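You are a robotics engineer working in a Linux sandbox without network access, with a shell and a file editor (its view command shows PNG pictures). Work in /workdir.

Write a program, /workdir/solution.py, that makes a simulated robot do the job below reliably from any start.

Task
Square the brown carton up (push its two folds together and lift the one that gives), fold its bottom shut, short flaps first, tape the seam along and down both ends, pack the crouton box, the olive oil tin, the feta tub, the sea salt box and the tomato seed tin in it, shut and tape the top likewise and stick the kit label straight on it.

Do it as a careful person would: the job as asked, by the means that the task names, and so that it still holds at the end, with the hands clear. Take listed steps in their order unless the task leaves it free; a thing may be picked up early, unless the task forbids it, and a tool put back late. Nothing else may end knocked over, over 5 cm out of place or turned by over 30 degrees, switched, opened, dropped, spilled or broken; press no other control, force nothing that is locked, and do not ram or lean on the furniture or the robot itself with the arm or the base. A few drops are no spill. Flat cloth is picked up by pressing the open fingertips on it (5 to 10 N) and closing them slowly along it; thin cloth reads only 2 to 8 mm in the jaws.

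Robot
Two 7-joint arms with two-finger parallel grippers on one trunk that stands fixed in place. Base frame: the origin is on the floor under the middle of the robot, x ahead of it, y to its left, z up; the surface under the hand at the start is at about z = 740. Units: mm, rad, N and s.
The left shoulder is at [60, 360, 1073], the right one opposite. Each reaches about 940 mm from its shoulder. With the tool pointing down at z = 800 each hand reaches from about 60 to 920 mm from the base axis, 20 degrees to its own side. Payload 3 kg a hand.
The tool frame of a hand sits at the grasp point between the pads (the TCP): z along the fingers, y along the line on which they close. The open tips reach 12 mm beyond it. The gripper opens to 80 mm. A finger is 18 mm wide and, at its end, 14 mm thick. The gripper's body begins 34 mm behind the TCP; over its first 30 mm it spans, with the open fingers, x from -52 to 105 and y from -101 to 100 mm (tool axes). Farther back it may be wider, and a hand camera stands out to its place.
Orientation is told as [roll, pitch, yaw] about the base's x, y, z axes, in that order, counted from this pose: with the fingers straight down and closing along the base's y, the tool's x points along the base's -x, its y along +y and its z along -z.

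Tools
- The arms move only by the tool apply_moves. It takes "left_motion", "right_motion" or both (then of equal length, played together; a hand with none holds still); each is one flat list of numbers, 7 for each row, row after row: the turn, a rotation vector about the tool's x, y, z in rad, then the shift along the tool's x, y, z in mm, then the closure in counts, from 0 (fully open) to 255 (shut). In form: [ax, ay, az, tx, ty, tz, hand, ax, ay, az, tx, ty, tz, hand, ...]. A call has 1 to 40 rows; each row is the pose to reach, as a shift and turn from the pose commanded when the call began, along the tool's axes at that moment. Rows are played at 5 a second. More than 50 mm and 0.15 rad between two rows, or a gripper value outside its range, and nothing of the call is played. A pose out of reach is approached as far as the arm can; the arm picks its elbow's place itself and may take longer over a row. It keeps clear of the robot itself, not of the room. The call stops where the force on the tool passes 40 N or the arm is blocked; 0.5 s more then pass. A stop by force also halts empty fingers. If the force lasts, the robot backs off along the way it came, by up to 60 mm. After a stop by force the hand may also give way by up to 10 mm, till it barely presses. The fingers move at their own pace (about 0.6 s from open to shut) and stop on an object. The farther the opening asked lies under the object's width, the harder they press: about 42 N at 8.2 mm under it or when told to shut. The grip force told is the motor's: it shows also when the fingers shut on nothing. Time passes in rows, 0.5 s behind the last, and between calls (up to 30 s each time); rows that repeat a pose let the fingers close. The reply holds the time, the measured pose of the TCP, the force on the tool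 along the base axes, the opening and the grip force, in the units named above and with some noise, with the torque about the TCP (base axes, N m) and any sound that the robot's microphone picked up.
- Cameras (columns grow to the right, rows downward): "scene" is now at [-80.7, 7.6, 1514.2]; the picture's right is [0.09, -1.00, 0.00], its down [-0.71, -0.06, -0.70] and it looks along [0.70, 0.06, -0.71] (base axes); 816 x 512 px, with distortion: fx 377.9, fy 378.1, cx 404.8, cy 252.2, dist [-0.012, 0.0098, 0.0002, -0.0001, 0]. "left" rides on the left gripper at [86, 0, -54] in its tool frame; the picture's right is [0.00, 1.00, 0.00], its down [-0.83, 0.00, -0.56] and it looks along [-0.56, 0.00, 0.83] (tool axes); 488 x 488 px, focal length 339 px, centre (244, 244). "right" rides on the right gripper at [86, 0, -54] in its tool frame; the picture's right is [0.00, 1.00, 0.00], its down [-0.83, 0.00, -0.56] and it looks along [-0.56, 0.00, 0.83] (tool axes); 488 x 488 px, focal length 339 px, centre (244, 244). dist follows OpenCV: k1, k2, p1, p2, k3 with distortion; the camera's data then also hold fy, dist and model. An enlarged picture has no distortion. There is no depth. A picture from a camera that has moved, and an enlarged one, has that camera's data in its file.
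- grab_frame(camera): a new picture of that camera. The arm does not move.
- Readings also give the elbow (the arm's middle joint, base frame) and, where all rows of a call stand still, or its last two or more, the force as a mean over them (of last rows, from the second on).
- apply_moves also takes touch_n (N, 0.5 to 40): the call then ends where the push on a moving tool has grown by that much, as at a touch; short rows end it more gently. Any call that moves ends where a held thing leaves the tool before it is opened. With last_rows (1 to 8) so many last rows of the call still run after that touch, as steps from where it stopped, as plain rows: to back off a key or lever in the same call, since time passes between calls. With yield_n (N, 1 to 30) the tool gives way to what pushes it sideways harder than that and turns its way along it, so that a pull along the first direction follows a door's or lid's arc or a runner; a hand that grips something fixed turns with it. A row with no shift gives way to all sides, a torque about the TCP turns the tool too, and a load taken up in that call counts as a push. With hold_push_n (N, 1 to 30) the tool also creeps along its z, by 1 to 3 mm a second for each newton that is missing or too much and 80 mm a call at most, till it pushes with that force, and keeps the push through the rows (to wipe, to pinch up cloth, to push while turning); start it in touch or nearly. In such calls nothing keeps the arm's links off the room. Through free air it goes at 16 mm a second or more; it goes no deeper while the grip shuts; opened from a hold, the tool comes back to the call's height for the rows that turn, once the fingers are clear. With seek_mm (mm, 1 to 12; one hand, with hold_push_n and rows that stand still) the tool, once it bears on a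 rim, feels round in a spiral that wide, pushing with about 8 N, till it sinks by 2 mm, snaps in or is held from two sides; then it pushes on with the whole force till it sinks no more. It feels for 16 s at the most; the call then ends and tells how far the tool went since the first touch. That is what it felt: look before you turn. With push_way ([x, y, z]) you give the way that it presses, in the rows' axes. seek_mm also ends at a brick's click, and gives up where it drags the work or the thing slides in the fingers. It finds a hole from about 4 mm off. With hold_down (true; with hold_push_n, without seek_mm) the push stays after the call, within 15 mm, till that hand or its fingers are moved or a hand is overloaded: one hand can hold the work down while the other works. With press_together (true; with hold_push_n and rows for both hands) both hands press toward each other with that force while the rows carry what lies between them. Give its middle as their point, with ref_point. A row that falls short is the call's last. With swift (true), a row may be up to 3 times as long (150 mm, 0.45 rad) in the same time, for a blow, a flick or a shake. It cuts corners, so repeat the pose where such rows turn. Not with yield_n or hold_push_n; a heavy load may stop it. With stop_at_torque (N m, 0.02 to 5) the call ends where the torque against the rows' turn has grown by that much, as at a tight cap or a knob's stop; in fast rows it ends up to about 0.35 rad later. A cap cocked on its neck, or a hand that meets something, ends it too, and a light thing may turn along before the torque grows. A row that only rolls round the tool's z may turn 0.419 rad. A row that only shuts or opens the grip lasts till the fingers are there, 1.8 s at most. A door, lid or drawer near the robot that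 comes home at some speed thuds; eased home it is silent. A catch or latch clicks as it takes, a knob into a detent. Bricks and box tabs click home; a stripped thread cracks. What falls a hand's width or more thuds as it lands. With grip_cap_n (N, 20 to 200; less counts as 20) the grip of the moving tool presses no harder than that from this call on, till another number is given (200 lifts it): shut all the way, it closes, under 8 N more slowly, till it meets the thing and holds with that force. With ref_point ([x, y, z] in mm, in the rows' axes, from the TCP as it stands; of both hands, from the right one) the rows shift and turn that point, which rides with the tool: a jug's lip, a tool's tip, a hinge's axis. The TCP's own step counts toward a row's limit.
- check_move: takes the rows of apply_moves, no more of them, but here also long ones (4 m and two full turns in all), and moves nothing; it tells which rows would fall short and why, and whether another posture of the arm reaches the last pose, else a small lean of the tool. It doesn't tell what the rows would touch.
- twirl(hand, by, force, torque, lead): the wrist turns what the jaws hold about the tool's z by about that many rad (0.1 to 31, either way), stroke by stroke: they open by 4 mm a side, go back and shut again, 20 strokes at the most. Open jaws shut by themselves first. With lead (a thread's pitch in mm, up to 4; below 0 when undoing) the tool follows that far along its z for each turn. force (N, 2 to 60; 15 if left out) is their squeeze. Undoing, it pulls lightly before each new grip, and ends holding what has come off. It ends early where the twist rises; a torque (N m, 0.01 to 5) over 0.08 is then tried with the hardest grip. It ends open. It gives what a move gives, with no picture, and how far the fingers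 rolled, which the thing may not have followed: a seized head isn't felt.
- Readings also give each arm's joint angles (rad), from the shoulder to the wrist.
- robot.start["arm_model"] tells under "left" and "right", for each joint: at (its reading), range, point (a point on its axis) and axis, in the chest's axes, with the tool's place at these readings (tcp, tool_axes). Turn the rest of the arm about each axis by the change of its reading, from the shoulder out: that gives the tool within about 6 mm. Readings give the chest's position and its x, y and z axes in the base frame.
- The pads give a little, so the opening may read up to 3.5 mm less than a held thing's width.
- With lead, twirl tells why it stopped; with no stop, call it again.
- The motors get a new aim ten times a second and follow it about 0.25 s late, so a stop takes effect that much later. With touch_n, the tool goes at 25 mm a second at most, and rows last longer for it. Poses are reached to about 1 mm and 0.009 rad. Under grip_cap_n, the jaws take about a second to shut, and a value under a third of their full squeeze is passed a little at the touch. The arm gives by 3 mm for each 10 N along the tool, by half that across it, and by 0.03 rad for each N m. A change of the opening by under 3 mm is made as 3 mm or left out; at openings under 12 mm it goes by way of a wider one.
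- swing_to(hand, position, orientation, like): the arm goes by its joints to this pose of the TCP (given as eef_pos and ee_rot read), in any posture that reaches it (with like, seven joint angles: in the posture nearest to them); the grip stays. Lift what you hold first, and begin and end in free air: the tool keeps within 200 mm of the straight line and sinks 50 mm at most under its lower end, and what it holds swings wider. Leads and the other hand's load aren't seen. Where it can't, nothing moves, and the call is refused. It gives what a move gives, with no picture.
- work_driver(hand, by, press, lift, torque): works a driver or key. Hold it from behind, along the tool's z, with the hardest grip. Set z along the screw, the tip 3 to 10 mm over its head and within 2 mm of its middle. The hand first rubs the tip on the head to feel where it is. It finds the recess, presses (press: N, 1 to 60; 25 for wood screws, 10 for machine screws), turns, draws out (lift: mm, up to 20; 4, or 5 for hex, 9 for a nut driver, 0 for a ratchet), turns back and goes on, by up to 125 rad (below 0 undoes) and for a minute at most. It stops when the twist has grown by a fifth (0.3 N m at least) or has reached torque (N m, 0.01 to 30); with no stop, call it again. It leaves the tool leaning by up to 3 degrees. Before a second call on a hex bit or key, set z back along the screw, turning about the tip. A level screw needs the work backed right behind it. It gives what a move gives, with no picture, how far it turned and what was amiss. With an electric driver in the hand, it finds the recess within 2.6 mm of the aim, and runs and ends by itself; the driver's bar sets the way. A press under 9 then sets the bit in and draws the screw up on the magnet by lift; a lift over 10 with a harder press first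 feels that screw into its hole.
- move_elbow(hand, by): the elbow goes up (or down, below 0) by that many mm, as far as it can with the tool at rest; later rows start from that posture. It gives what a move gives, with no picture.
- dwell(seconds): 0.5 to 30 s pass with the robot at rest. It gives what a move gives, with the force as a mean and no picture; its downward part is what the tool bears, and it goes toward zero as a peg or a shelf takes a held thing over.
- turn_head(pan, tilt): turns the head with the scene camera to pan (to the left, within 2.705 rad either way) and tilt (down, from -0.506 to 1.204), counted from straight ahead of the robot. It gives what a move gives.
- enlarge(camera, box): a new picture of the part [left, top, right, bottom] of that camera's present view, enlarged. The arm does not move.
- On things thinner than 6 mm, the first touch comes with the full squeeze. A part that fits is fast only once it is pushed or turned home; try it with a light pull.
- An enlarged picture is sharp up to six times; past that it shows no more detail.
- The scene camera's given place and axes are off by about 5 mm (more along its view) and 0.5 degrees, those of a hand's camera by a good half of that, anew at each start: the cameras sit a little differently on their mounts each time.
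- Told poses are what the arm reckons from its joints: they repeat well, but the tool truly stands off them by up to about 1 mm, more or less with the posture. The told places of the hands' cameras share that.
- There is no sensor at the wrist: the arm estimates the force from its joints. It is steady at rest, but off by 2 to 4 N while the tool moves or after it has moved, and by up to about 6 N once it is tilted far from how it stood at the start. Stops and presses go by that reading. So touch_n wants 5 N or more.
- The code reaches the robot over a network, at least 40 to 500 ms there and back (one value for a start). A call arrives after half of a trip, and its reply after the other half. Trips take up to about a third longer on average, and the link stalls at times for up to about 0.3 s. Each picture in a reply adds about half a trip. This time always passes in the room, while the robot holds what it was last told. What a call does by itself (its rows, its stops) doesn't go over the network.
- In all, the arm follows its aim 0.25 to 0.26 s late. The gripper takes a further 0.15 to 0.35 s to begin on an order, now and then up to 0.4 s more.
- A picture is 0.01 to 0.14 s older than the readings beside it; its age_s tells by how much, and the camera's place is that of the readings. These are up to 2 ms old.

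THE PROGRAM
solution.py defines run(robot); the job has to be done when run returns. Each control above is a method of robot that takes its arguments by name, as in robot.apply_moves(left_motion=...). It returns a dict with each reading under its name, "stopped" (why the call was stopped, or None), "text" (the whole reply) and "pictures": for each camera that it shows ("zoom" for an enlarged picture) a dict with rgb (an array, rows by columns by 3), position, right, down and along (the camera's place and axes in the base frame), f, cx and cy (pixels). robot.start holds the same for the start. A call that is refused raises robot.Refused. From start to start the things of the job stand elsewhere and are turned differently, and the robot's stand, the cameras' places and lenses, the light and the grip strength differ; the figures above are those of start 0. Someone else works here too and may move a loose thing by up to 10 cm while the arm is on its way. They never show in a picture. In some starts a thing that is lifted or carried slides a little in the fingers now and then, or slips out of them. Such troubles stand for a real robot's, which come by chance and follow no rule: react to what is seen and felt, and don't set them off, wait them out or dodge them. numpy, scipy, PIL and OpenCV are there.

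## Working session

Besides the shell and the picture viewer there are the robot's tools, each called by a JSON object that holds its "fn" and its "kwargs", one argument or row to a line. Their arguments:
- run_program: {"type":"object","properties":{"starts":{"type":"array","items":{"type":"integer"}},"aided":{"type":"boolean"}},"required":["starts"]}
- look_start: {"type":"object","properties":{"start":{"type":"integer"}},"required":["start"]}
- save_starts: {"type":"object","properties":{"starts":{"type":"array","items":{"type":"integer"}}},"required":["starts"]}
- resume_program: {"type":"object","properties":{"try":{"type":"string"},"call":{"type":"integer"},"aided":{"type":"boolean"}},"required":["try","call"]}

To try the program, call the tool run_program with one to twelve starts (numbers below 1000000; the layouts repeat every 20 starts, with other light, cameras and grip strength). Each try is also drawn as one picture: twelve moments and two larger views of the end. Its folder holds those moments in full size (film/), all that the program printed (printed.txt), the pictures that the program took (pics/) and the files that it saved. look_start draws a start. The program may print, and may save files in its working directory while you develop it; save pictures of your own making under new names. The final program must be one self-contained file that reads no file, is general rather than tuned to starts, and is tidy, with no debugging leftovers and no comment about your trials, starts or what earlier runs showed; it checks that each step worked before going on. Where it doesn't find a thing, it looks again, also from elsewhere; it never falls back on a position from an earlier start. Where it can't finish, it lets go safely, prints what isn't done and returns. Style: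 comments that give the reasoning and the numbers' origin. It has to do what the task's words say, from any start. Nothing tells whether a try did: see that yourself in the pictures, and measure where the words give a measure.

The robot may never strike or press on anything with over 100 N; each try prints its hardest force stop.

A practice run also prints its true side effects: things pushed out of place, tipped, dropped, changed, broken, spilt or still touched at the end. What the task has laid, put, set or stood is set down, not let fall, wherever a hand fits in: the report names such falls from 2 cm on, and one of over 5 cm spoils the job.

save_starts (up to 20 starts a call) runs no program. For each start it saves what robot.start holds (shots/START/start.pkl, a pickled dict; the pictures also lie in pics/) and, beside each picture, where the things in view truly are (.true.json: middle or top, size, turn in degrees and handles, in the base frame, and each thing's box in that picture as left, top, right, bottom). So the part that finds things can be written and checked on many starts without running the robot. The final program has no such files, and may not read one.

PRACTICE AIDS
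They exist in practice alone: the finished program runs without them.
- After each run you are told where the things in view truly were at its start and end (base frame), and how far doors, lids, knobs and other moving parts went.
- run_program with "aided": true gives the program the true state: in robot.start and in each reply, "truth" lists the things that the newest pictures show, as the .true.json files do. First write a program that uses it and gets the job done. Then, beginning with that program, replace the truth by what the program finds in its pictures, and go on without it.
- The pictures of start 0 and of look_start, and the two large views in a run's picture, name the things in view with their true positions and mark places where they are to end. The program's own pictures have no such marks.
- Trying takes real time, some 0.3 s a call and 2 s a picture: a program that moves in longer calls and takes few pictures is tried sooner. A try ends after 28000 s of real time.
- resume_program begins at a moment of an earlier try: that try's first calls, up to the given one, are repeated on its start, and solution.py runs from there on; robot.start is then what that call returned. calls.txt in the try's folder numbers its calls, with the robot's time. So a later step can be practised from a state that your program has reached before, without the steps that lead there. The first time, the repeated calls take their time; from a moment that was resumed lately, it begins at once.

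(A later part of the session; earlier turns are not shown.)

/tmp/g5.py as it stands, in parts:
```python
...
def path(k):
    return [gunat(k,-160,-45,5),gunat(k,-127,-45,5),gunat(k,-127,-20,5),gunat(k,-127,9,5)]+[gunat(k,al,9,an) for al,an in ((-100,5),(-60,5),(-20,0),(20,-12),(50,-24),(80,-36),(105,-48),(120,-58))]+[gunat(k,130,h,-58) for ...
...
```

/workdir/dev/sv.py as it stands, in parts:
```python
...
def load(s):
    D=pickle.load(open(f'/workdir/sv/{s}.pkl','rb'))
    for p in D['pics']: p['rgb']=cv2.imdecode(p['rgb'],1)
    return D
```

```bash
cd /workdir && for f in fold tape flip pack e13 e14; do echo "## $f"; cat dev/$f.py; done
```

```text
## fold
Z=np.array([0,0,1.])
def gv(op): return int(round(255*(1-op/80)))
class Box:
    def __init__(k,c,psi,z,f=-1): k.Q=Rz(rad(psi)); k.O=np.array([*c,z]); k.f=f
    def W(k,p,R,g): return k.O+k.Q@np.array(p,float),k.Q@R,g
    def endR(k,s,tau=25):
        t=rad(tau); return frame([0,-s*np.cos(t),-np.sin(t)],[0,-s*np.sin(t),np.cos(t)])
    def h8(k,s,a,r,g,roll=0,gap=0,out=0,up=0):
        a=rad(a); R=k.endR(s); f=k.f
        d=np.array([0,-s*np.sin(a),np.cos(a)]); n=np.array([0,s*np.cos(a),np.sin(a)])
        cs=[R@[x,0,7.5] for x in (-4.5,4.5)]
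        m=min(v@n for v in cs)
        p=np.array([f*86.75,s*(120+out),up])+d*r+n*(3.5+4.5+gap)-cs[0]+n*(cs[0]@n-m)
        H=np.array([f*85,0,4]); Qr=Ry(-f*rad(roll))
        return k.W(H+Qr@(p-H),Qr@R,g)
    def push(k,s,al,a,r=60,gap=0,lam=15):
        a=rad(a); la=rad(lam)
        d=np.array([-s*np.sin(a),0,np.cos(a)]); n=np.array([s*np.cos(a),0,np.sin(a)])
        R=frame([-s*np.sin(la),0,-np.cos(la)],[-1,0,0])
        sup=-(R[:,2]@n)*7.5+abs(R[:,0]@n)*4.5+4.5
        return k.W(np.array([s*85,al,4])+d*r+n*(3.5+sup+gap),R,255)
def mk(b,C):
    def pl(S,name=None,hold=2):
        if isinstance(S,list): S={'left':[s[0] for s in S],'right':[s[1] for s in S]}
        b.play({h:P+P[-1:]*hold for h,P in S.items()})
        if name: snap(b,name,C,300,188)
    return pl
def J(b): print([np.round(b.last[h+'_joint angles'],1).tolist() for h in ('left','right')])
def fold(b,k,pl):
    two=lambda *a,**kw:(k.h8(1,*a,**kw),k.h8(-1,*a,**kw))
    G=178
    l,r=two(0,35,G,gap=40)
    b.go(left=(l[0]+130*Z,k.Q@Rz(rad(80))@R0),right=(r[0]+130*Z,k.Q@Rz(rad(-80))@R0))
    b.go(left=(l[0]+100*Z,l[1]),right=(r[0]+100*Z,r[1]))
    pl([(l,r)])
    pl([two(0,35,G,gap=8)]+[two(a,35,G) for a in np.arange(0,26,5)])
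    pl([two(25,35,232)]*2)
    pl([two(a,np.interp(a,[25,70,85],[35,19,21]),232) for a in np.arange(30,86,5)])
    pl([two(85,21,255)]*2)
    pl([two(85,21,255,r) for r in np.arange(0,39,3.8)],'r38')
    H=lambda s,g,roll,**kw:k.h8(s,85,21,g,roll,**kw)
    pl({'left':[H(1,215,38)]*2})
    pl({'left':[H(1,215,34,up=u) for u in (5,12,25,42)]})
    pl({'left':[H(1,255,34,up=42)]*2},'lre')
    pl({'right':[H(-1,215,38)]*2})
    pl({'right':[H(-1,215,34,up=u) for u in (5,12,25)]+[H(-1,190,34,up=25,out=o) for o in (10,25,50)]},'rout')
    pl({'left':[H(1,255,a,up=42) for a in (40,45,50,54)]},'r54')
    al=-64
    A=lambda a,**kw:k.push(-1,al,a,lam=20,**kw)
    p,R=b.cmd['right']; b.go(right=(p+[0,-40,140],R,255))
    b.go(right=(A(53,gap=25)[0]+[0,-60,130],A(53)[1]))
    pl({'right':[A(53,gap=70),A(53,gap=25),A(53,gap=8),A(53,gap=3),A(53,gap=0)]},'take')
    pl({'left':[H(1,185,54,up=42)]*2},'lopen')
    pl({'left':[H(1,185,54,up=42,out=o) for o in (10,25,50)]},'lout')
    pl({'right':[A(a) for a in np.arange(55,91,5)]+[A(90,gap=g) for g in (-2,-4)]},'n90')
    Bf=lambda a,**kw:k.push(1,-al,a,lam=8,**kw)
    p,R=b.cmd['left']; b.go(left=(p+[0,40,140],R,255))
    b.go(left=(Bf(0,gap=25)[0]+[0,80,130],Bf(0)[1]))
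    b.go(left=(Bf(0,gap=25)[0]+[0,0,70],Bf(0)[1]))
    pl({'left':[Bf(0,gap=25),Bf(0,gap=6)]+[Bf(a) for a in np.arange(0,41,5)]},'f40')
    pl({'left':[Bf(a) for a in np.arange(45,91,5)]+[Bf(90,gap=-3)]},'f90'); J(b)
    pl([(Bf(a),A(a)) for a in np.arange(88,29,-5)]+[(Bf(30,gap=60),A(30,gap=60))],'rest')
## tape
BETA=25
GRIP=np.array([-176,34.8,5.])
RG=Ry(-rad(BETA))@R0@Rz(np.pi)
def gunpose(o,G,g=255): return np.array(o,float)+G@GRIP,G@RG,g
def gunat(k,al,h,an,x=0):
    an=rad(an); a=np.array([0,np.sin(an),-np.cos(an)]); kk=np.array([-1.,0,0]); G=np.c_[a,np.cross(kk,a),kk]
    return gunpose(k.O+k.Q@[x,al,7.5+h],k.Q@G)
def holdpose(k,al,h,x=0,g=0,yaw=-90):
    return k.W([x,al,7.5+12+h],Rz(rad(yaw))@R0,g)
GUNB=np.array([[0,0,0,35],[-105,60,0,62],[-50,25,0,45],[-220,35,0,25],[-275,35,0,25]],float)
def gunload(): return np.c_[(GUNB[:,:3]-GRIP)@RG,GUNB[:,3]]
def heard(b): return ' '.join(l[7:] for l in b.last['text'].split('\n') if l.startswith('heard'))
def roller(b,k):
    p,R=b.pose('right'); return k.Q.T@(p-(R@RG.T)@GRIP-k.O)-[0,0,7.5]
def leanhold(k,al,h,lean=50,g=60):
    R=Rx(-rad(lean))@Rz(rad(-90))@R0
    sup=abs(R[2,2])*7.5+abs(R[2,0])*4.5+4.5
    return k.W([0,al,7.5+sup+h],R,g)
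## flip
def flipgrip(c,psi,roll,tau,gap,g=0):
    """tau>0: wrist on the camera's far side (camera up when roll=180)"""
    Q=Rz(rad(psi))@Ry(rad(roll)); out=[]; t=rad(tau)
    for s in (1,-1):
        R=frame([0,-s*np.cos(t),np.sin(t)],[0,-s*np.sin(t),-np.cos(t)])
        side=np.sign(tau)
        cen=np.array([0,s*(123.5+4.5+gap),-4.5*(side+t)*1.0])
        p=cen-R@[side*4.5,0,7.5]
        out.append((np.array(c)+Q@p,Q@R,g))
    return out
def flippath(c0,c1,psi0,psi1,gap=-3,z0=855,t0=-33,t1=27):
    S=[]
    for z in (5,15,40,70,960-z0): S.append(flipgrip([*c0,z0+z],psi0,0,t0,gap))
    for u in np.linspace(0,1,25)[1:]:
        c=np.array(c0)+(np.array(c1)-c0)*u
        S.append(flipgrip([*c,960],psi0+(psi1-psi0)*u,180*u,np.interp(u,[0,.5,1],[t0,0,t1]),gap))
    ze=740+930-z0
    for z in (930,900,870,ze+25,ze+12,ze+6,ze+3,ze+1,ze-1): S.append(flipgrip([*c1,z],psi1,180,t1,gap))
    return S
## pack
QL=np.array([-0.218,-0.354,0.016,2.436,0.009,1.061,-0.204])
def inbox(k,al,z,g,lean=0,x=26):
    return k.O*[1,1,0]+k.Q@[x,al,z],k.Q@Rx(rad(lean))@R0,g
def pick(b,h,c,yaw,w,top):
    R=Rz(rad((yaw+90)%180-90))@R0; p=np.array([*c,top-9.])
    b.go(**{h:([*b.cmd[h][0][:2],1010],None)}); b.go(**{h:([*c,1010],R,gv(min(80,w+24)))}); b.go(**{h:(p+[0,0,40],)}); b.go(**{h:(p,)},step=12,hold=1)
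    b.go(**{h:(None,None,255)},hold=6,grip_cap_n=20); b.go(**{h:(p+[0,0,20],)},step=10); b.go(**{h:([*c,1010],)}); b.show('picked')
def put(b,h,k,w,hgt,s,base=743.5):
    def st(tag,P,**kw):
        b.play({h:P+P[-1:]},**kw); print(tag,*np.round(k.Q.T@(b.pose(h)[0]-k.O*[1,1,0])).astype(int),'F',*np.round(k.Q.T@b.F(h)).astype(int),'o',b.last[h+'_opening'],heard(b),end='; ')
        if b.last['stopped']: b.go(**{h:inbox(k,0,850,100)}); b.go(**{h:inbox(k,0,1000,100)}); b.pic(h,'s09'); raise SystemExit
    b.go(**{h:inbox(k,0,1010,255)}); b.go(**{h:inbox(k,0,910,255)})
    z=max(base+hgt-9+1.5+(5 if s else 0),779)
    st('in',[inbox(k,0,v,255) for v in list(np.arange(905,870,-5))+list(np.arange(860,z+14,-15))+[z+14]])
    st('dn',[inbox(k,s*18,z+d,255,s*6) for d in (14,9,5,2,0)])
    st('op',[inbox(k,s*18,z,gv(w+14),s*6)]*3)
    top=base+hgt+3.5
    if s:
        st('up',[inbox(k,s*18,top+22,gv(w+14),s*6)]); b.go(**{h:(None,None,255)},grip_cap_n=200); st('sh',[inbox(k,-s*26,top+22,255,-s*15)]*2)
        st('beh',[inbox(k,-s*26,v,255,-s*15) for v in np.linspace(top+15,783,7)],touch_n=8)
        e=min(15,118-w-54)
        st('psh',[inbox(k,np.interp(u,[0,1],[-s*26,0]),783-3*u,255,-s*15*(1-u)) for u in np.linspace(0,1,5)]+[inbox(k,s*e*u,780,int(255*(1-u))) for u in np.linspace(0,1,9)]+[inbox(k,s*e,780,0)]*2)
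    st('out',[inbox(k,0,top+25,gv(w+14))]+[inbox(k,0,v,gv(w+14)) for v in (850,880,910,950,1010)])
## e13
def tip(c,R,r=4):
    "TCP that puts the centre of the inner tip corner at c"
    return np.array(c,float)-R@np.array([-(9-r),0,12-r])
def run(robot):
    b=B(robot)
    X=419
    C=[X,-80,850]
    def hand(side,phi,y,z,up):
        zz=np.array([0,-side*np.sin(phi),-np.cos(phi)])
        R=frame(zz,[0,side,0])
        inw=np.array([0,-side*np.cos(phi),np.sin(phi)])
        return np.array([X,y,z])-zz*(12-up)-inw*9,R,255
    L=lambda y,z,phi=10:hand(1,rad(phi),y,z,2); Rt=lambda y,z,phi=-12:hand(-1,rad(phi),y,z,9)
    yl,yr=125,-285
    b.go(left=L(yl+12,850),right=Rt(yr-12,850))
    b.go(left=L(yl+8,756),right=Rt(yr-8,761))
    b.go(left=L(yl+8,746),right=Rt(yr-8,751),step=3,hold=1)
    b.go(left=L(yl-2,746),right=Rt(yr+2,751),step=3,hold=1)
    def state(th,tau=None,By=-115):
        tau=max(0,min(th-55,np.interp(th,[55,90,120,135],[16,35,45,45]))) if tau is None else tau
        t,u=rad(th),rad(tau); Bz=745
        sq=np.interp(th,[2,8,14,25,60,90],[2,4,3,0,-2,-3])
        A=np.array([By+240*np.cos(u),Bz+1+240*np.sin(u)]); Cc=np.array([By-170*np.cos(t-u),Bz+170*np.sin(t-u)])
        d=unit(A-Cc); A=A-d*sq; Cc=Cc+d*sq
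        lp=np.interp(th-tau,[55,80,90],[10,35,55]); rp=np.interp(th,[0,50,90,135],[-12,-20,0,50])
        return L(A[0],A[1],lp),Rt(Cc[0],Cc[1],rp)
    def pl(S,name=None):
        S+=S[-1:]*2
        b.play({'left':[s[0] for s in S],'right':[s[1] for s in S]})
        if name: snap(b,name,C,360,226)
    pl([state(t) for t in np.r_[np.linspace(2,30,12),np.linspace(34,126,24)]],'126')
    def grip(c,Rb,gap,lean=(55,50)):
        out=[]
        for side,ph in zip((1,-1),lean):
            ph=rad(ph); R=frame([0,-side*np.sin(ph),-np.cos(ph)],[0,side*np.cos(ph),-np.sin(ph)])
            p=tip([0,side*(88.5+4+gap),side*8],R)
            out.append((np.array(c)+Rb@p,Rb@R,255))
        return out
    c=np.array([X,-30,915.]); I=np.eye(3)
    print(b.cmd['left'][0],b.cmd['right'][0],[g[0] for g in grip(c,I,8)])
    pl([grip(c,I,8)]); b.show()
    for gap in (2,0,-2,-4): pl([grip(c,I,gap)]); b.show(f'gap{gap}')
    G=-4
    pl([grip(c+[0,-50*k,90*k],I,G,(55+15*k,50+30*k)) for k in np.linspace(0,1,8)],'lift')
    c2=c+[0,-50,90]; ln=(70,80)
    pl([grip(c2,Ry(rad(a)),G,ln) for a in np.linspace(0,90,16)],'turned')
    Rb=Rz(rad(20))@Ry(rad(90))
    pl([grip(c2+[0,0,-100*k],Rz(rad(20*k))@Ry(rad(90)),G,ln) for k in np.linspace(0,1,6)]+[grip([X,-80,z],Rb,G,ln) for z in (892,885,882,880,878,877)],'down')
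    pl([grip([X,-80,877],Rb,g,ln) for g in np.linspace(0,85,15)],'rel')
    pl([grip([X,-80,1100],Rb,160,ln)],'up')
## e14
def run(robot):
    b=B(robot); Z=np.array([0,0,1.])
    C=[419,-80,900]
    def pl(S,name=None,hold=2):
        S=S+S[-1:]*hold
        b.play({'left':[s[0] for s in S],'right':[s[1] for s in S]})
        if name: snap(b,name,C,360,226)
    pL=np.array([466,34,991.]); pR=np.array([372,-191,991.]); R=Rz(rad(-10))@R0
    b.go(left=(pL+[0,60,90],R,0),right=(pR+[0,-60,90],R,0))
    b.go(left=(pL+[0,0,50],R,100),right=(pR+[0,0,50],R,100))
    b.go(left=(pL,),right=(pR,),step=20,hold=1)
    b.go(left=(None,None,255),right=(None,None,255),hold=3); snap(b,'grip',C,360,226)
    def two(psi,z,g,sk=0):
        Q=Rz(rad(psi)); u=Rz(rad(psi+sk))@[0,121.75,0]; c=np.array([419,-80,z])
        return (c+u,Q@R0,g),(c-u,Q@R0,g)
    pl([two(-10,1000,255,-13)]+[two(-10+40*k,1000,255,-13*(1-k)) for k in np.linspace(0,1,10)]+[two(30,995,255),two(30,991,255)],'sq')
    pl([two(30,991,120)]*3+[two(30,1045,120)],'open')
    Q=Rz(rad(30)); O=np.array([419,-80,876+46.5])
    def push(a,r=60,gap=0,lam=45):
        out=[]; a=rad(a); la=rad(lam)
        for s in (1,-1):
            d=np.array([0,-s*np.sin(a),np.cos(a)]); n=np.array([0,s*np.cos(a),np.sin(a)])
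            z=np.array([0,-s*np.sin(la),-np.cos(la)]); R=frame(z,[-1,0,0])
            sup=-(z@n)*12+abs(R[:,1]@n)*12
            p=np.array([26,s*120,0])+d*r+n*(3.5+sup+gap)
            out.append((O+Q@p,Q@R,255))
        return out
    l,r=push(0,gap=30); pl([((l[0]+70*Z,)+l[1:],(r[0]+70*Z,)+r[1:]),(l,r)],'pre')
    pl([push(0,gap=10)]+[push(a) for a in np.arange(0,31,5)],'30')
    pl([push(a) for a in np.arange(35,61,5)],'60')
    pl([push(a) for a in np.arange(65,91,5)],'90')
    pl([push(a) for a in np.arange(85,9,-5)],'back')
    b.last=robot.dwell(seconds=10); snap(b,'wait',C,360,226)
```

```bash
cd /workdir && for f in e22 e23 e24 e25 e26 e27 e28 e29 e30 e31 e32 e33 e34; do echo "## $f"; cat dev/$f.py; done
```

```text
## e22
def run(robot):
    b=B(robot); b.g={'left':255,'right':255}
    k=Box((471,-50),28,922.5); pl=mk(b,[471,-50,930])
    boxes=[(np.array([471,-50,870.]),k.Q,np.array([90,125,125])),(np.array([790,-110,870.]),np.eye(3),np.array([100,215,140]))]
    G0=Rz(rad(-11)); O=np.array([444,-428,769.])+G0@[141.5,-48.7,0]
    p,R,_=gunpose(O,G0)
    b.go(left=(b.cmd['left'][0]+[0,200,100],None),right=(b.cmd['right'][0]+[0,-100,100],None,100))
    m,Q=best_path([(p+[0,0,z],R) for z in (100,70,40,0)],'right',extra=lambda C,r:np.where(C[:,3:5,1].mean(1)<-400,99,-9)); print(m,np.round(Q[0],1))
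    jmove(b,'right',Q[0],boxes,end=(p+[0,0,100],R))
    b.go(right=(p-R[:,2]*40,R,100)); b.go(right=(p,R,110),step=10,hold=2)
    b.go(right=(None,None,255),hold=3); snap(b,'grip',O+[-120,30,0],150,94)
    b.go(right=(p+[0,0,30],),step=8); b.go(right=(p+[30,0,120],),hold=2); J(b)
    P=[gunat(k,-200,-40,20),gunat(k,-136,-50,20),gunat(k,-136,12,20)]+[gunat(k,al,12,an) for al,an in ((-100,15),(-50,10),(0,0),(50,-10),(100,-20),(124,-35),(130,-45))]+[gunat(k,136,h,-55) for h in (0,-30,-60)]
    m,Q=best_path([x[:2] for x in P],'right',jump=0.6); print(m,np.round(Q[[0,3,-1]],1))
    jmove(b,'right',Q[0],boxes,gunload(),end=P[0][:2]); J(b)
    b.go(left=holdpose(k,80,130)); b.go(left=holdpose(k,80,55))
    pl({'left':[holdpose(k,80,h) for h in (45,35,25,18,12,8,4,0,-2,-4)]},'held'); J(b)
    b.go(right=gunat(k,-170,-50,20),hold=2); snap(b,'pre',[500,-120,930],300,188)
## e23
def run(robot):
    b=B(robot); b.g={'left':255,'right':255}
    k=Box((471,-50),28,922.5); pl=mk(b,[471,-50,930])
    boxes=[(np.array([471,-50,870.]),k.Q,np.array([90,125,125])),(np.array([790,-110,870.]),np.eye(3),np.array([100,215,140]))]
    P=[gunat(k,-200,-40,20),gunat(k,-136,-50,20),gunat(k,-136,12,20)]+[gunat(k,al,12,an) for al,an in ((-100,15),(-50,10),(0,0),(50,-10),(100,-20),(124,-35),(130,-45))]+[gunat(k,136,h,-55) for h in (0,-30,-60)]
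    m,Q=best_path([x[:2] for x in P],'right',jump=0.6); print(m,np.round(Q[[0,3,-1]],1))
    jmove(b,'right',Q[0],boxes,gunload(),end=P[0][:2]); J(b)
    b.go(left=holdpose(k,80,130)); b.go(left=holdpose(k,80,55))
    pl({'left':[holdpose(k,80,h) for h in (45,35,25,18,12,8,4,0,-2,-4)]},'held'); J(b)
    b.go(right=gunat(k,-170,-50,20),hold=2); snap(b,'pre',[500,-120,930],300,188)
## e24
def run(robot):
    b=B(robot); b.g={'left':0,'right':255}
    k=Box((471,-50),28,922.5); C=[500,-100,930]
    def st(tag,P,**kw):
        b.play({'right':P+P[-1:]},**kw); print(tag,*np.round(roller(b,k)[1:]),'F',*np.round(k.Q.T@b.F('right')-F0,1)[1:],'o',b.last['right_opening'],heard(b))
    b.go(left=holdpose(k,80,70),step=12); b.go(left=leanhold(k,105,70)); b.play({'left':[leanhold(k,105,h) for h in (55,45,35,25,18,12,8,4,0,-3,-5,-5,-5)]}); b.show('held'); angles(b.last)
    b.go(right=gunat(k,-170,40,0)); b.go(right=gunat(k,-100,30,-25),hold=2); F0=k.Q.T@b.F('right'); print(F0)
    for h in (12,10,8,6,3):
        st('dn%d'%h,[gunat(k,-100,h,-25)])
        if heard(b): break
    h-=0.5
    st('roll',[gunat(k,al,h,-25) for al in np.arange(-100,-69,5)]); snap(b,'roll',C,160,100)
    for u in (5,10,20): st('lift%d'%u,[gunat(k,-70+u,h+u,-25)])
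    snap(b,'lift',C,160,100)
    st('down',[gunat(k,-45,h+u,-25) for u in (15,10,5,2,0)])
    st('roll',[gunat(k,al,h,-25) for al in np.arange(-45,-29,5)]); snap(b,'roll2',C,160,100)
    for an in range(-20,50,5):
        st('an%d'%an,[gunat(k,-30,h+2,an)])
        if 'snap' in heard(b): break
    st('off',[gunat(k,-30,h+60,an)]); snap(b,'end',C,160,100)
## e25
def run(robot):
    b=B(robot); b.g={'left':60,'right':255}
    k=Box((470,-51),28,922.5); C=[500,-100,930]
    def st(tag,P,**kw):
        b.play({'right':P+P[-1:]},**kw); print(tag,*np.round(roller(b,k)[1:]),'F',*np.round(k.Q.T@b.F('right')-F0,1)[1:],'o',b.last['right_opening'],heard(b))
    F0=np.array([1,-2.3,-4]); an=5
    b.go(right=gunat(k,-165,30,an)); b.go(right=gunat(k,-160,-45,an))
    st('in',[gunat(k,al,-45,an) for al in (-145,-140,-136,-133)])
    for al in (-131,-129,-127,-125):
        st('p%d'%al,[gunat(k,al,-45,an)])
        if heard(b): break
    a0=al+1
    for h in (-30,-15,-5): st('h%d'%h,[gunat(k,a0,h-d,an) for d in (10,5,0)])
    for t in (20,45,70,90):
        w=np.array([-np.cos(rad(t)),np.sin(rad(t))])
        st('c%d'%t,[gunat(k,-123.5+12*w[0]+(a0+135.5)*(-w[0]),-3+12*w[1]-2.5*w[1],an)])
    st('top',[gunat(k,al,6.5,an) for al in np.arange(-120,-89,6)])
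    st('off',[gunat(k,-90,70,an)]); snap(b,'end',C,160,100)
## e26
def run(robot):
    b=B(robot); b.g={'left':60,'right':255}
    k=Box((469.5,-51),28,922.5); C=[450,0,930]
    def st(tag,P,**kw):
        b.play({'right':P+P[-1:]},**kw); print(tag,*np.round(roller(b,k)[1:]),'F',*np.round(k.Q.T@b.F('right')-F0,1)[1:],'o',b.last['right_opening'],heard(b))
    F0=np.array([1,-2.3,-4]); X=8
    g=lambda al,h,an:gunat(k,al,h,an,X)
    st('dn',[g(-85,h,5) for h in (40,20,12,9,6.5)])
    st('top',[g(al,6.5,5) for al in np.arange(-80,-19,10)])
    b.go(left=leanhold(k,105,40),step=6); b.go(left=leanhold(k,260,160)); b.go(left=leanhold(k,400,200)); angles(b.last,'left gone')
    st('top',[g(al,6.5,5) for al in np.arange(-10,111,10)]); snap(b,'end',C,160,100)
    st('edge',[g(al,7,5) for al in (115,120,125)]); 
    st('over',[g(al,8,5) for al in (135,145,155,165)]); snap(b,'over',C,160,100)
    for an in (12,20,28,35):
        st('an%d'%an,[g(165,8,an)])
        if 'snap' in heard(b): break
    else:
        for h in (3,-2,-7):
            st('h%d'%h,[g(165,h,an)])
            if 'snap' in heard(b): break
    st('off',[g(175,50,20)]); snap(b,'end',C,160,100); J(b)
## e27
def run(robot):
    b=B(robot); b.g={'left':200,'right':255}
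    k=Box((469,-52),28,922.5); C=[420,50,920]
    def st(tag,P,**kw):
        b.play({'right':P+P[-1:]},**kw); print(tag,*np.round(roller(b,k)[1:]),'F',*np.round(k.Q.T@b.F('right')-F0,1)[1:],'o',b.last['right_opening'],heard(b))
    X=4; an=-58; F0=0; sag=np.zeros(3)
    g=lambda al,h,an:gunat(k,al-0.8-sag[1],h-3.5-sag[2],an,X)
    angles(b.last); b.show('start')
    st('up',[g(112,30,an)]); F0=k.Q.T@b.F('right'); sag=roller(b,k)-[X,111.2,26.5]; print(sag)
    b.go(left=holdpose(k,-50,12,45,200),hold=2); b.show('pre'); b.play({'left':[holdpose(k,-50,h,45,200) for h in (6,2,0,-2,-4,-6,-8,-9,-9,-9)]}); b.show('held')
    st('top',[g(112,15,an),g(112,10,an),g(112,7,an),g(118,7,an)])
    st('cor',[g(123.5+15*np.sin(rad(t)),15*np.cos(rad(t)),an) for t in (0,30,60,90)]+[g(138.5,-12,an)])
    for al in (135,133,131.5): st('in',[g(al,-12,an)])
    for h in (-25,-40,-52): st('h%d'%h,[g(131.5,h+8,an),g(131.5,h+4,an),g(131.5,h,an)])
    angles(b.last)
    for an in (-52,-47,-43,-39,-35):
        st('an%d'%an,[g(131.5,-52,an)])
        if 'snap' in heard(b): break
    st('off',[g(150,-50,an),g(175,-30,an),g(175,40,an)])
    boxes=[(np.array([469,-52,835.]),k.Q,np.array([90,125,95])),(np.array([790,-110,870.]),np.eye(3),np.array([100,215,140]))]
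    b.go(left=(b.cmd['left'][0]+[0,0,120],))
    jmove(b,'left',np.array([-0.218,-0.354,0.016,2.436,0.009,1.061,-0.204]),boxes,oload=gunload())
    b.go(right=gunat(k,150,60,-10)); b.go(right=gunat(k,-200,60,5))
    snap(b,'end',[420,50,880],130,82)
## e28
def run(robot):
    b=B(robot); b.g={'left':200,'right':255}
    k=Box((473,-60),31,922.5); C=[420,50,880]
    boxes=[(np.array([469,-52,835.]),k.Q,np.array([90,125,95])),(np.array([790,-110,870.]),np.eye(3),np.array([100,215,140]))]
    b.go(left=(b.cmd['left'][0]+[0,0,120],))
    jmove(b,'left',np.array([-0.218,-0.354,0.016,2.436,0.009,1.061,-0.204]),boxes,oload=gunload())
    b.go(right=gunat(k,150,60,-10)); b.go(right=gunat(k,-200,60,5))
    snap(b,'end',C,130,82)
    p,R=campose(k.O+k.Q@[0,330,120],k.O+k.Q@[0,120,-40],[0,0,-1]); 
    q,m=cands(p,R,'left'); q=q[(m-0.1*np.abs(q-jq(b,'left')).max(1)).argmax()]; jmove(b,'left',q,boxes,end=(p,R),oload=gunload()); b.pic('left','s02_left')
## e29
def run(robot):
    b=B(robot); b.g={'left':200,'right':255}
    k=Box((470,-53),29,922.5); C=[470,-53,900]
    boxes=[(np.array([470,-53,835.]),k.Q,np.array([90,125,95])),(np.array([790,-110,870.]),np.eye(3),np.array([100,215,140]))]
    G0=Rz(rad(2)); O=np.array([448,-406,769.])+G0@[141.5,-48.7,0]
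    p,R,_=gunpose(O,G0)
    m,Q=best_path([(p+[0,0,z],R) for z in (100,70,40,0)],'right',extra=lambda C,r:np.where(C[:,3:5,1].mean(1)<-400,99,-9)); print(m,np.round(Q[0],1))
    jmove(b,'right',Q[0],boxes,gunload(),end=(p+[0,0,100],R))
    b.go(right=(p+[0,0,20],R),hold=1); b.show()
    b.go(right=(p+[0,0,0],R),step=3,hold=2); b.show()
    b.go(right=(None,None,110),hold=3); b.go(right=(p-R[:,2]*60,)); b.go(right=(p+[0,0,150],)); 
    S=flippath([470,-53],[490,-50],29,10,-3)
    pre=flipgrip([470,-53,850],29,0,-45,40)
    for i,h in enumerate(('left','right')):
        m,Q=best_path([pre[i][:2]]+[s[i][:2] for s in S],h,jump=0.6); print(h,m,np.round(Q[[0,-1]],1))
        jmove(b,h,Q[0],boxes,end=pre[i][:2]); b.go(**{h:(None,None,0)},hold=2)
    pl=mk(b,C)
    snap(b,'pre',C,300,188); J(b)
    pl([flipgrip([470,-53,850],29,0,-45,g) for g in (20,10,5,2,0,-2,-3)],'grip')
    pl(S[:5],'lift'); pl(S[5:17],'half'); J(b); pl(S[17:29],'over'); J(b); pl(S[29:],'down')
    pl([flipgrip([490,-50,819],10,180,30,g) for g in (0,5,20,50)],'rel')
## e30
def run(robot):
    b=B(robot); b.g={'left':0,'right':0}
    C=[470,-53,900]
    S=flippath([470,-53],[490,-50],29,10,-2.5,z0=865,t0=-12,t1=12)
    pl=mk(b,C)
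    pl([flipgrip([470,-53,865],29,0,-12,g) for g in (30,10,5,2,0,-2.5)],'grip')
    pl(S[:5],'lift'); pl(S[5:17],'half'); J(b); pl(S[17:29],'over'); J(b); pl(S[29:-4],'down')
    for t in (16,20,24,27): pl([flipgrip([490,-50,817],10,180,t,-2.5)],'t%d'%t)
    pl([flipgrip([490,-50,z],10,180,27,-2.5) for z in (812,809,807,805)],'set')
    pl([flipgrip([490,-50,805],10,180,27,g) for g in (0,5,20,40)]+[flipgrip([490,-50,900],10,180,27,60)],'rel')
## e31
def run(robot):
    b=B(robot); b.g={'left':0,'right':0}
    k=Box((490,-50),10,835); C=[490,-50,850]
    boxes=[(np.array([490,-50,835.]),k.Q,np.array([90,125,95])),(np.array([790,-110,870.]),np.eye(3),np.array([100,215,140]))]
    b.go(left=(b.cmd['left'][0]+[0,30,100],),right=(b.cmd['right'][0]+[0,-30,100],))
    jmove(b,'right',QL,boxes); jmove(b,'left',QL,boxes)
    pick(b,'left',(306,213),175,54,780); put(b,'left',k,54,40,1); J(b); b.pic('left','s01')
    pick(b,'left',(449,220),-157,52,776); put(b,'left',k,52,36,-1); b.pic('left','s02')
    pick(b,'left',(323,390),52,50,772); put(b,'left',k,50,32,0)
    pick(b,'left',(461,337),-136,46,772); put(b,'left',k,46,32,0,775.5)
    b.go(left=([480,400,1050],))
    pick(b,'right',(303,-574),-4,42,762); put(b,'right',k,42,22,0,807.5); b.pic('right','s03')
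    b.go(right=([480,-400,1050],)); b.n=3; snap(b,'end',C,200,125)
## e32
def run(robot):
    b=B(robot); D={'pics':[],'truth':{}}
    def keep(r,key,tag):
        p=dict(r['pictures'][key]); p['rgb']=cv2.imencode('.png',p['rgb'])[1]; p['tag']=tag
        for h in ('left','right'):
            if h+'_eef_pos' in r: p[h]=(r[h+'_eef_pos'],r[h+'_ee_rot'])
        D['pics'].append(p); T=r.get('truth') or []
        if isinstance(T,dict): T=T.get('things',T)
        for t in T: D['truth'][t['name']]=t
        return r['pictures'][key]
    def both(p,yaw,tilt=0):
        b.go(left=(p,Rz(rad(yaw))@Ry(rad(tilt))@R0),right=(np.array(p)*[1,-1,1],Rz(-rad(yaw))@Ry(rad(tilt))@R0),hold=1)
    b.go(**{h:([b.cmd[h][0][0]-30,b.cmd[h][0][1],1110],) for h in ('left','right')})
    both([380,560,1110],0)
    robot.turn_head(pan=0,tilt=0.85)
    sc=keep(robot.grab_frame(camera='scene'),'scene','full')
    for y in (330,-60,-450): keep(robot.enlarge(camera='scene',box=[int(v) for v in boxat(sc,[530,y,760],272,171)]),'zoom','z%d'%y)
    for p,yaw,tilt in (([430,330,1080],0,0),([450,240,1080],-60,0),([600,260,1080],-130,0),([520,300,1060],-50,30)):
        both(p,yaw,tilt)
        for h in ('left','right'): keep(robot.grab_frame(camera=h),h,h)
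    pickle.dump(D,open('survey.pkl','wb'))
## e33
def run(robot):
    b=B(robot); b.g={'left':0,'right':0}
    k=Box((470,-53),29,922.5)
    boxes=[(np.array([470,-53,835.]),k.Q,np.array([90,125,95])),(np.array([790,-110,870.]),np.eye(3),np.array([100,215,140]))]
    b.go(left=(b.cmd['left'][0]+[0,20,140],),right=(b.cmd['right'][0]+[0,-20,140],))
    p,R=campose(np.array([600,-30,1030.]),[520,250,815],[0,0,1]); q,m=cands(p,R,'right'); print(m.max())
    ph=rad(50); z=np.array([np.cos(ph),0,-np.sin(ph)])
    best=[]
    for sg in (1,):
        RL=frame(z,[0,sg,0]); tip=np.array([497+16,250,815.]); pL=tip-12*z
        best.append(best_path([(pL+[-60,0,80],RL),(pL+[-30,0,0],RL),(pL,RL),(pL+[-30,0,80],RL)],'left')+(RL,))
    print([x[0] for x in best]); m2,Q,RL=max(best,key=lambda x:x[0])
    jmove(b,'left',Q[0],boxes,end=(pL+[-60,0,80],RL))
    jmove(b,'right',q[m.argmax()],boxes,end=(p,R))
    def look(n):
        c=b.pic('right'); b.zoom('right',boxat(c,b.cmd['left'][0]+[30,0,-15],200),n); b.show(n); print(heard(b))
    b.go(left=(pL+[-25,0,25],RL,gv(28)),hold=3); b.go(left=(pL+[-25,0,0],),step=5,hold=1); look('s01')
    b.go(left=(pL,),step=4,hold=1); look('s02')
    b.go(left=(None,None,255),hold=3); look('s03')
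    b.go(left=(pL+[0,0,20],),step=4,hold=1); print(heard(b)); look('s04')
    b.go(left=(pL+[10,0,60],),step=6,hold=1); print(heard(b)); look('s05')
    b.go(left=(pL+[10,0,130],),step=8,hold=3); print(heard(b)); look('s06'); b.pic('left','s07'); b.pic('right','s08')
## e34
def run(robot):
    b=B(robot); b.g={'left':255,'right':0}
    k=Box((470,-53),29,922.5); C=[450,-60,940]
    boxes=[(np.array([470,-53,835.]),k.Q,np.array([90,125,95])),(np.array([790,-110,870.]),np.eye(3),np.array([100,215,140]))]
    jmove(b,'right',np.array([-0.218,-0.354,0.016,2.436,0.009,1.061,-0.204]),boxes)
    ph=rad(62); z=np.array([0,-np.cos(ph),-np.sin(ph)]); R=frame(z,[1,0,0]); X=-42
    def lay(s,up=0,g=255,back=0):
        H=np.array([X,-57+s,7.5+up])-z*(85.5-s)
        return k.W(H-z*(24+back),R,g)
    P=[lay(0,40),lay(0),lay(40),lay(85.5)]
    m,Q=best_path([p[:2] for p in P],'left'); print(m)
    b.go(left=(b.cmd['left'][0]+[0,0,120],))
    jmove(b,'left',Q[0],boxes,load=np.array([[0,0,40,40],[0,0,85,40.]]),end=P[0][:2])
    def st(n,P):
        b.play({'left':P+P[-1:]}); snap(b,n,C,120,75); T=truth(robot.enlarge(camera='scene',box=[int(v) for v in boxat(b.sc,C,60,40)]),'kit label'); print(heard(b),T and (np.round(k.Q.T@(T['centre']-k.O)),T['yaw'],T['tilt']))
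    st('near',[lay(0,u) for u in (25,12,6)])
    st('touch',[lay(0,u) for u in (3,0,-1)]+[lay(s,-1) for s in (5,10,15)])
    st('half',[lay(s,-1) for s in np.arange(20,56,5)])
    st('laid',[lay(s,-0.5) for s in np.arange(60.5,86,5)])
    st('open',[lay(85.5,0,gv(12))]*4)
    st('back',[lay(85.5,0,gv(12),d) for d in (3,6,10,15,20,30,40)])
    st('gone',[lay(185.5,150,gv(12),40)])
```

View /workdir/start0/pics/000_scene.png

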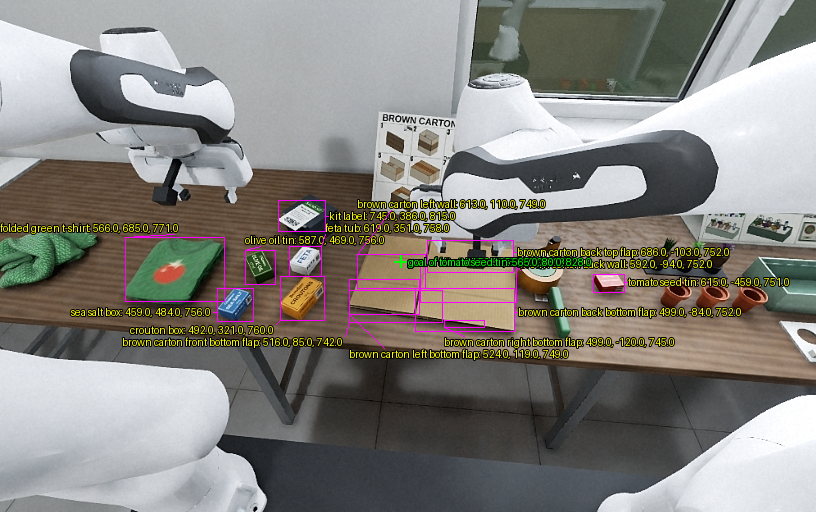

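```bash
cd /workdir && cat dev/sv.py && python -c "
import sys; sys.path.insert(0,'dev')
from sv import load
D=load(4)
for n,t in D['truth'].items(): print(n,{k:v for k,v in t.items() if k not in ('name','box')})
" | cut -c1-230
```

```text
import pickle,cv2,numpy as np
def load(s):
    D=pickle.load(open(f'/workdir/sv/{s}.pkl','rb'))
    for p in D['pics']: p['rgb']=cv2.imdecode(p['rgb'],1)
    return D
crouton box {'centre': [308.0, 208.0, 760.0], 'size': [100.0, 54.0, 40.0], 'yaw': 171.0, 'tilt': 0, 'foot_top_z': [740.0, 780.0]}
brown carton inside {'top': [374.0, 5.0, 828.0], 'size': [228.0, 158.0], 'yaw': -90.0}
olive oil tin {'centre': [323.0, 390.0, 756.0], 'size': [90.0, 50.0, 32.0], 'yaw': 52.0, 'tilt': 0, 'foot_top_z': [740.0, 772.0]}
feta tub {'centre': [449.0, 220.0, 758.0], 'size': [70.0, 52.0, 36.0], 'yaw': -157.0, 'tilt': 0, 'foot_top_z': [740.0, 776.0]}
sea salt box {'centre': [461.0, 337.0, 756.0], 'size': [70.0, 46.0, 32.0], 'yaw': -136.0, 'tilt': 0, 'foot_top_z': [740.0, 772.0]}
tomato seed tin {'centre': [303.0, -574.0, 751.0], 'size': [60.0, 42.0, 22.0], 'yaw': -4.0, 'tilt': 0, 'foot_top_z': [740.0, 762.0]}
kit label {'centre': [554.0, 250.0, 815.0], 'size': [76.0, 114.0, 0.0], 'yaw': -90.0, 'tilt': 0, 'foot_top_z': [814.0, 816.0]}
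folded green t-shirt {'centre': [419.0, 589.0, 750.0], 'size': [189.0, 229.0, 21.0], 'yaw': -91.0, 'tilt': 0, 'foot_top_z': [738.0, 762.0]}
planter pot {'centre': [419.0, -781.0, 769.0], 'size': [54.0, 54.0, 58.0], 'yaw': -90.0, 'tilt': 0, 'foot_top_z': [740.0, 798.0]}
green tape gun {'centre': [448.0, -406.0, 769.0], 'size': [307.0, 125.0, 58.0], 'yaw': 2.0, 'tilt': 0, 'foot_top_z': [740.0, 798.0], 'handles': [[355.0, -427.0, 769.0]]}
chive seedling {'centre': [544.0, -708.0, 794.0], 'size': [33.0, 33.0, 98.0], 'yaw': -90.0, 'tilt': 0, 'foot_top_z': [745.0, 843.0]}
basil seedling {'centre': [544.0, -780.0, 791.0], 'size': [36.0, 34.0, 92.0], 'yaw': -90.0, 'tilt': 0, 'foot_top_z': [745.0, 837.0]}
brown carton {'centre': [419.0, 5.0, 742.0], 'size': [240.0, 101.0, 4.0], 'yaw': -90.0, 'tilt': 0, 'foot_top_z': [740.0, 743.0]}
label feeder {'centre': [580.0, 250.0, 777.0], 'size': [120.0, 118.0, 75.0], 'yaw': -90.0, 'tilt': 0, 'foot_top_z': [740.0, 815.0]}
brown carton back wall {'centre': [419.0, -165.0, 752.0], 'moves': 'turns', 'axis': [-1.0, 0.0, 0.0], 'pivot': [419.0, -285.0, 750.0], 'now': 178.0, 'shut_open': [90.0, 0.0]}
brown carton right bottom flap {'centre': [329.0, -200.0, 745.0], 'handles': [[294.0, -173.0, 744.0]], 'moves': 'turns', 'axis': [0.0, 1.0, -0.03], 'pivot': [372.0, -200.0, 745.0], 'now': -0.0, 'shut_open': [90.0, 0.0]}
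brown carton back top flap {'centre': [513.0, -165.0, 752.0], 'handles': [[548.0, -165.0, 752.0]], 'moves': 'turns', 'axis': [0.0, 1.0, 0.0], 'pivot': [470.0, -165.0, 752.0], 'now': 0.0, 'shut_open': [90.0, 0.0]}
brown carton back bottom flap {'centre': [325.0, -165.0, 752.0], 'handles': [[290.0, -204.0, 752.0]], 'moves': 'turns', 'axis': [0.0, -1.0, 0.0], 'pivot': [368.0, -165.0, 752.0], 'now': 0.0, 'shut_open': [90.0, 0.0]}
brown carton right wall {'centre': [419.0, -200.0, 745.0], 'moves': 'turns', 'axis': [-1.0, 0.0, 0.0], 'pivot': [419.0, -115.0, 743.0], 'now': 2.0, 'shut_open': [90.0, 0.0]}
brown carton right top flap {'centre': [509.0, -200.0, 745.0], 'handles': [[544.0, -200.0, 745.0]], 'moves': 'turns', 'axis': [0.0, -1.0, 0.03], 'pivot': [466.0, -200.0, 745.0], 'now': -0.0, 'shut_open': [90.0, 0.0]}
leaflet {'centre': [793.0, -110.0, 873.0], 'size': [420.0, 193.0, 265.0], 'yaw': -90.0, 'tilt': 0, 'foot_top_z': [740.0, 1005.0]}
brown carton left top flap {'centre': [509.0, 40.0, 749.0], 'handles': [[544.0, 40.0, 749.0]], 'moves': 'turns', 'axis': [0.0, 1.0, -0.03], 'pivot': [466.0, 40.0, 749.0], 'now': 0.0, 'shut_open': [90.0, 0.0]}
brown carton front top flap {'centre': [513.0, 5.0, 742.0], 'handles': [[548.0, 5.0, 742.0]], 'moves': 'turns', 'axis': [0.0, -1.0, 0.0], 'pivot': [470.0, 5.0, 742.0], 'now': 0.0, 'shut_open': [90.0, 0.0]}
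```

```bash
cd /workdir && ls shots/4 shots/4/pics 2>/dev/null; python -c "
import json
T=json.load(open('shots/4/pics/000_scene.true.json'))
print(type(T), T.keys() if isinstance(T,dict) else len(T))
T=T.get('things',T) if isinstance(T,dict) else T
for t in T: print(t['name'],end='; ')
"; python -c "import matplotlib; print(matplotlib.__version__)"; nproc; df -h /workdir | tail -1
```

```text
shots/4:
pics
start.pkl

shots/4/pics:
000_left.json
000_left.png
000_left.true.json
000_right.json
000_right.png
000_right.true.json
000_scene.json
000_scene.png
000_scene.true.json
<class 'dict'> dict_keys(['time_s', 'things'])
crouton box; brown carton inside; olive oil tin; feta tub; sea salt box; tomato seed tin; kit label; leaflet; brown carton back top flap; label feeder; brown carton back wall; brown carton front top flap; brown carton left top flap; brown carton left wall; green tape gun; brown carton back bottom flap; 2
/dev/vda        252G  2.7G   79G   4% /Traceback (most recent call last):
  File "<string>", line 1, in <module>
    import matplotlib; print(matplotlib.__version__)
    ^^^^^^^^^^^^^^^^^
ModuleNotFoundError: No module named 'matplotlib'
```

```bash
cd /workdir && cat > dev/layouts.py <<'E'
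import sys,json,pickle,glob,numpy as np,cv2
sys.path.insert(0,'/workdir/dev')
from sv import load
def truths():
    out={}
    for s in range(20):
        T=dict(load(s)['truth'])
        for f in glob.glob(f'/workdir/shots/{s}/pics/*.true.json'):
            for t in json.load(open(f))['things']: T.setdefault(t['name'],t)
        out[s]=T
    return out
if __name__=='__main__':
    A=truths(); pickle.dump(A,open('/workdir/sv/truths.pkl','wb'))
    tiles=[]
    for s,T in A.items():
        k=0.26; im=np.full((270,390,3),255,np.uint8)
        P=lambda p:(int(195-k*p[1]),int(300-k*p[0]))
        def rect(c,l,w,yaw,col):
            a=np.radians(yaw); u=np.array([np.cos(a),np.sin(a)]); v=np.array([-u[1],u[0]]); c=np.array(c[:2])
            cv2.polylines(im,[np.array([P(c+u*l/2*i+v*w/2*j) for i,j in ((1,1),(1,-1),(-1,-1),(-1,1))])],True,col,1,cv2.LINE_AA)
        for x in range(200,1101,100): cv2.line(im,P((x,750)),P((x,-750)),(235,235,235) if x!=500 else (200,200,200))
        cv2.line(im,P((200,0)),P((1100,0)),(200,200,200))
        cols={'crouton box':(0,140,255),'olive oil tin':(0,120,0),'feta tub':(200,150,150),'sea salt box':(255,0,0),'tomato seed tin':(0,0,255),'green tape gun':(120,160,0)}
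        for n,t in T.items():
            if n=='brown carton':
                a=np.radians(t['yaw']); c=np.array(t['centre'][:2])+85*np.array([np.cos(a),np.sin(a)]); rect(c,410,271,t['yaw'],(40,90,150))
            elif 'size' in t and len(t['size'])==3 and 'carton' not in n: rect(t['centre'],t['size'][0],t['size'][1],t['yaw'],cols.get(n,(90,90,90)))
        cv2.putText(im,str(s),(5,20),0,0.6,(0,0,0),1); cv2.rectangle(im,(0,0),(389,269),(0,0,0)); tiles.append(im)
    cv2.imwrite('/tmp/lay.png',np.vstack([np.hstack(tiles[i:i+4]) for i in range(0,20,4)]))
E
python dev/layouts.py
```

```text
(no output)
```

View /tmp/lay.png

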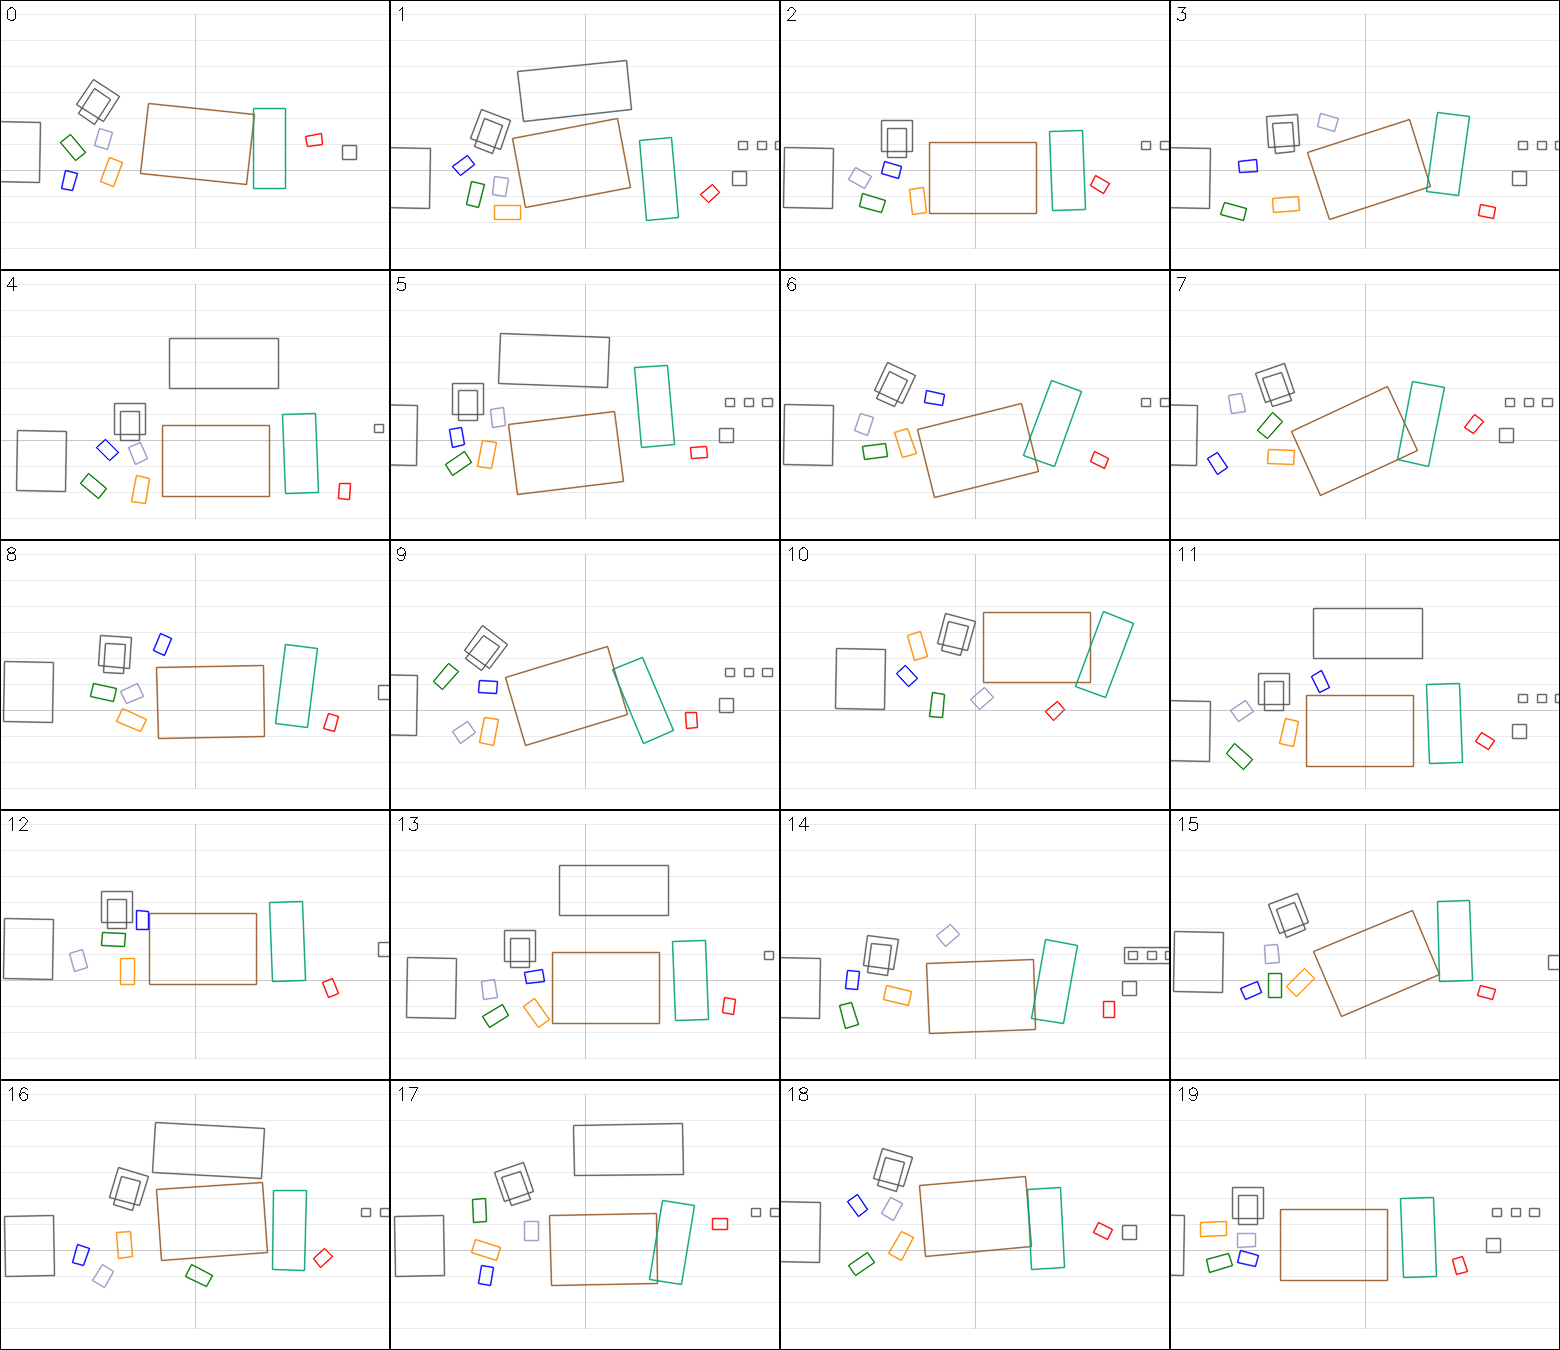

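```bash
cd /workdir && cat > dev/showsv.py <<'E'
import sys,cv2,numpy as np
sys.path.insert(0,'/workdir/dev')
from sv import load
s=int(sys.argv[1]); P=load(s)['pics']
top=np.hstack([cv2.resize(p['rgb'],(520,326),interpolation=cv2.INTER_AREA) for p in P[1:4]])
rows=[np.hstack([cv2.resize(p['rgb'],(390,390),interpolation=cv2.INTER_AREA) for p in P[4+i::2]]) for i in (0,1)]
cv2.imwrite('/tmp/a.png',np.vstack([top]+rows)[...,::-1])
E
python dev/showsv.py 9
```

```text
(no output)
```

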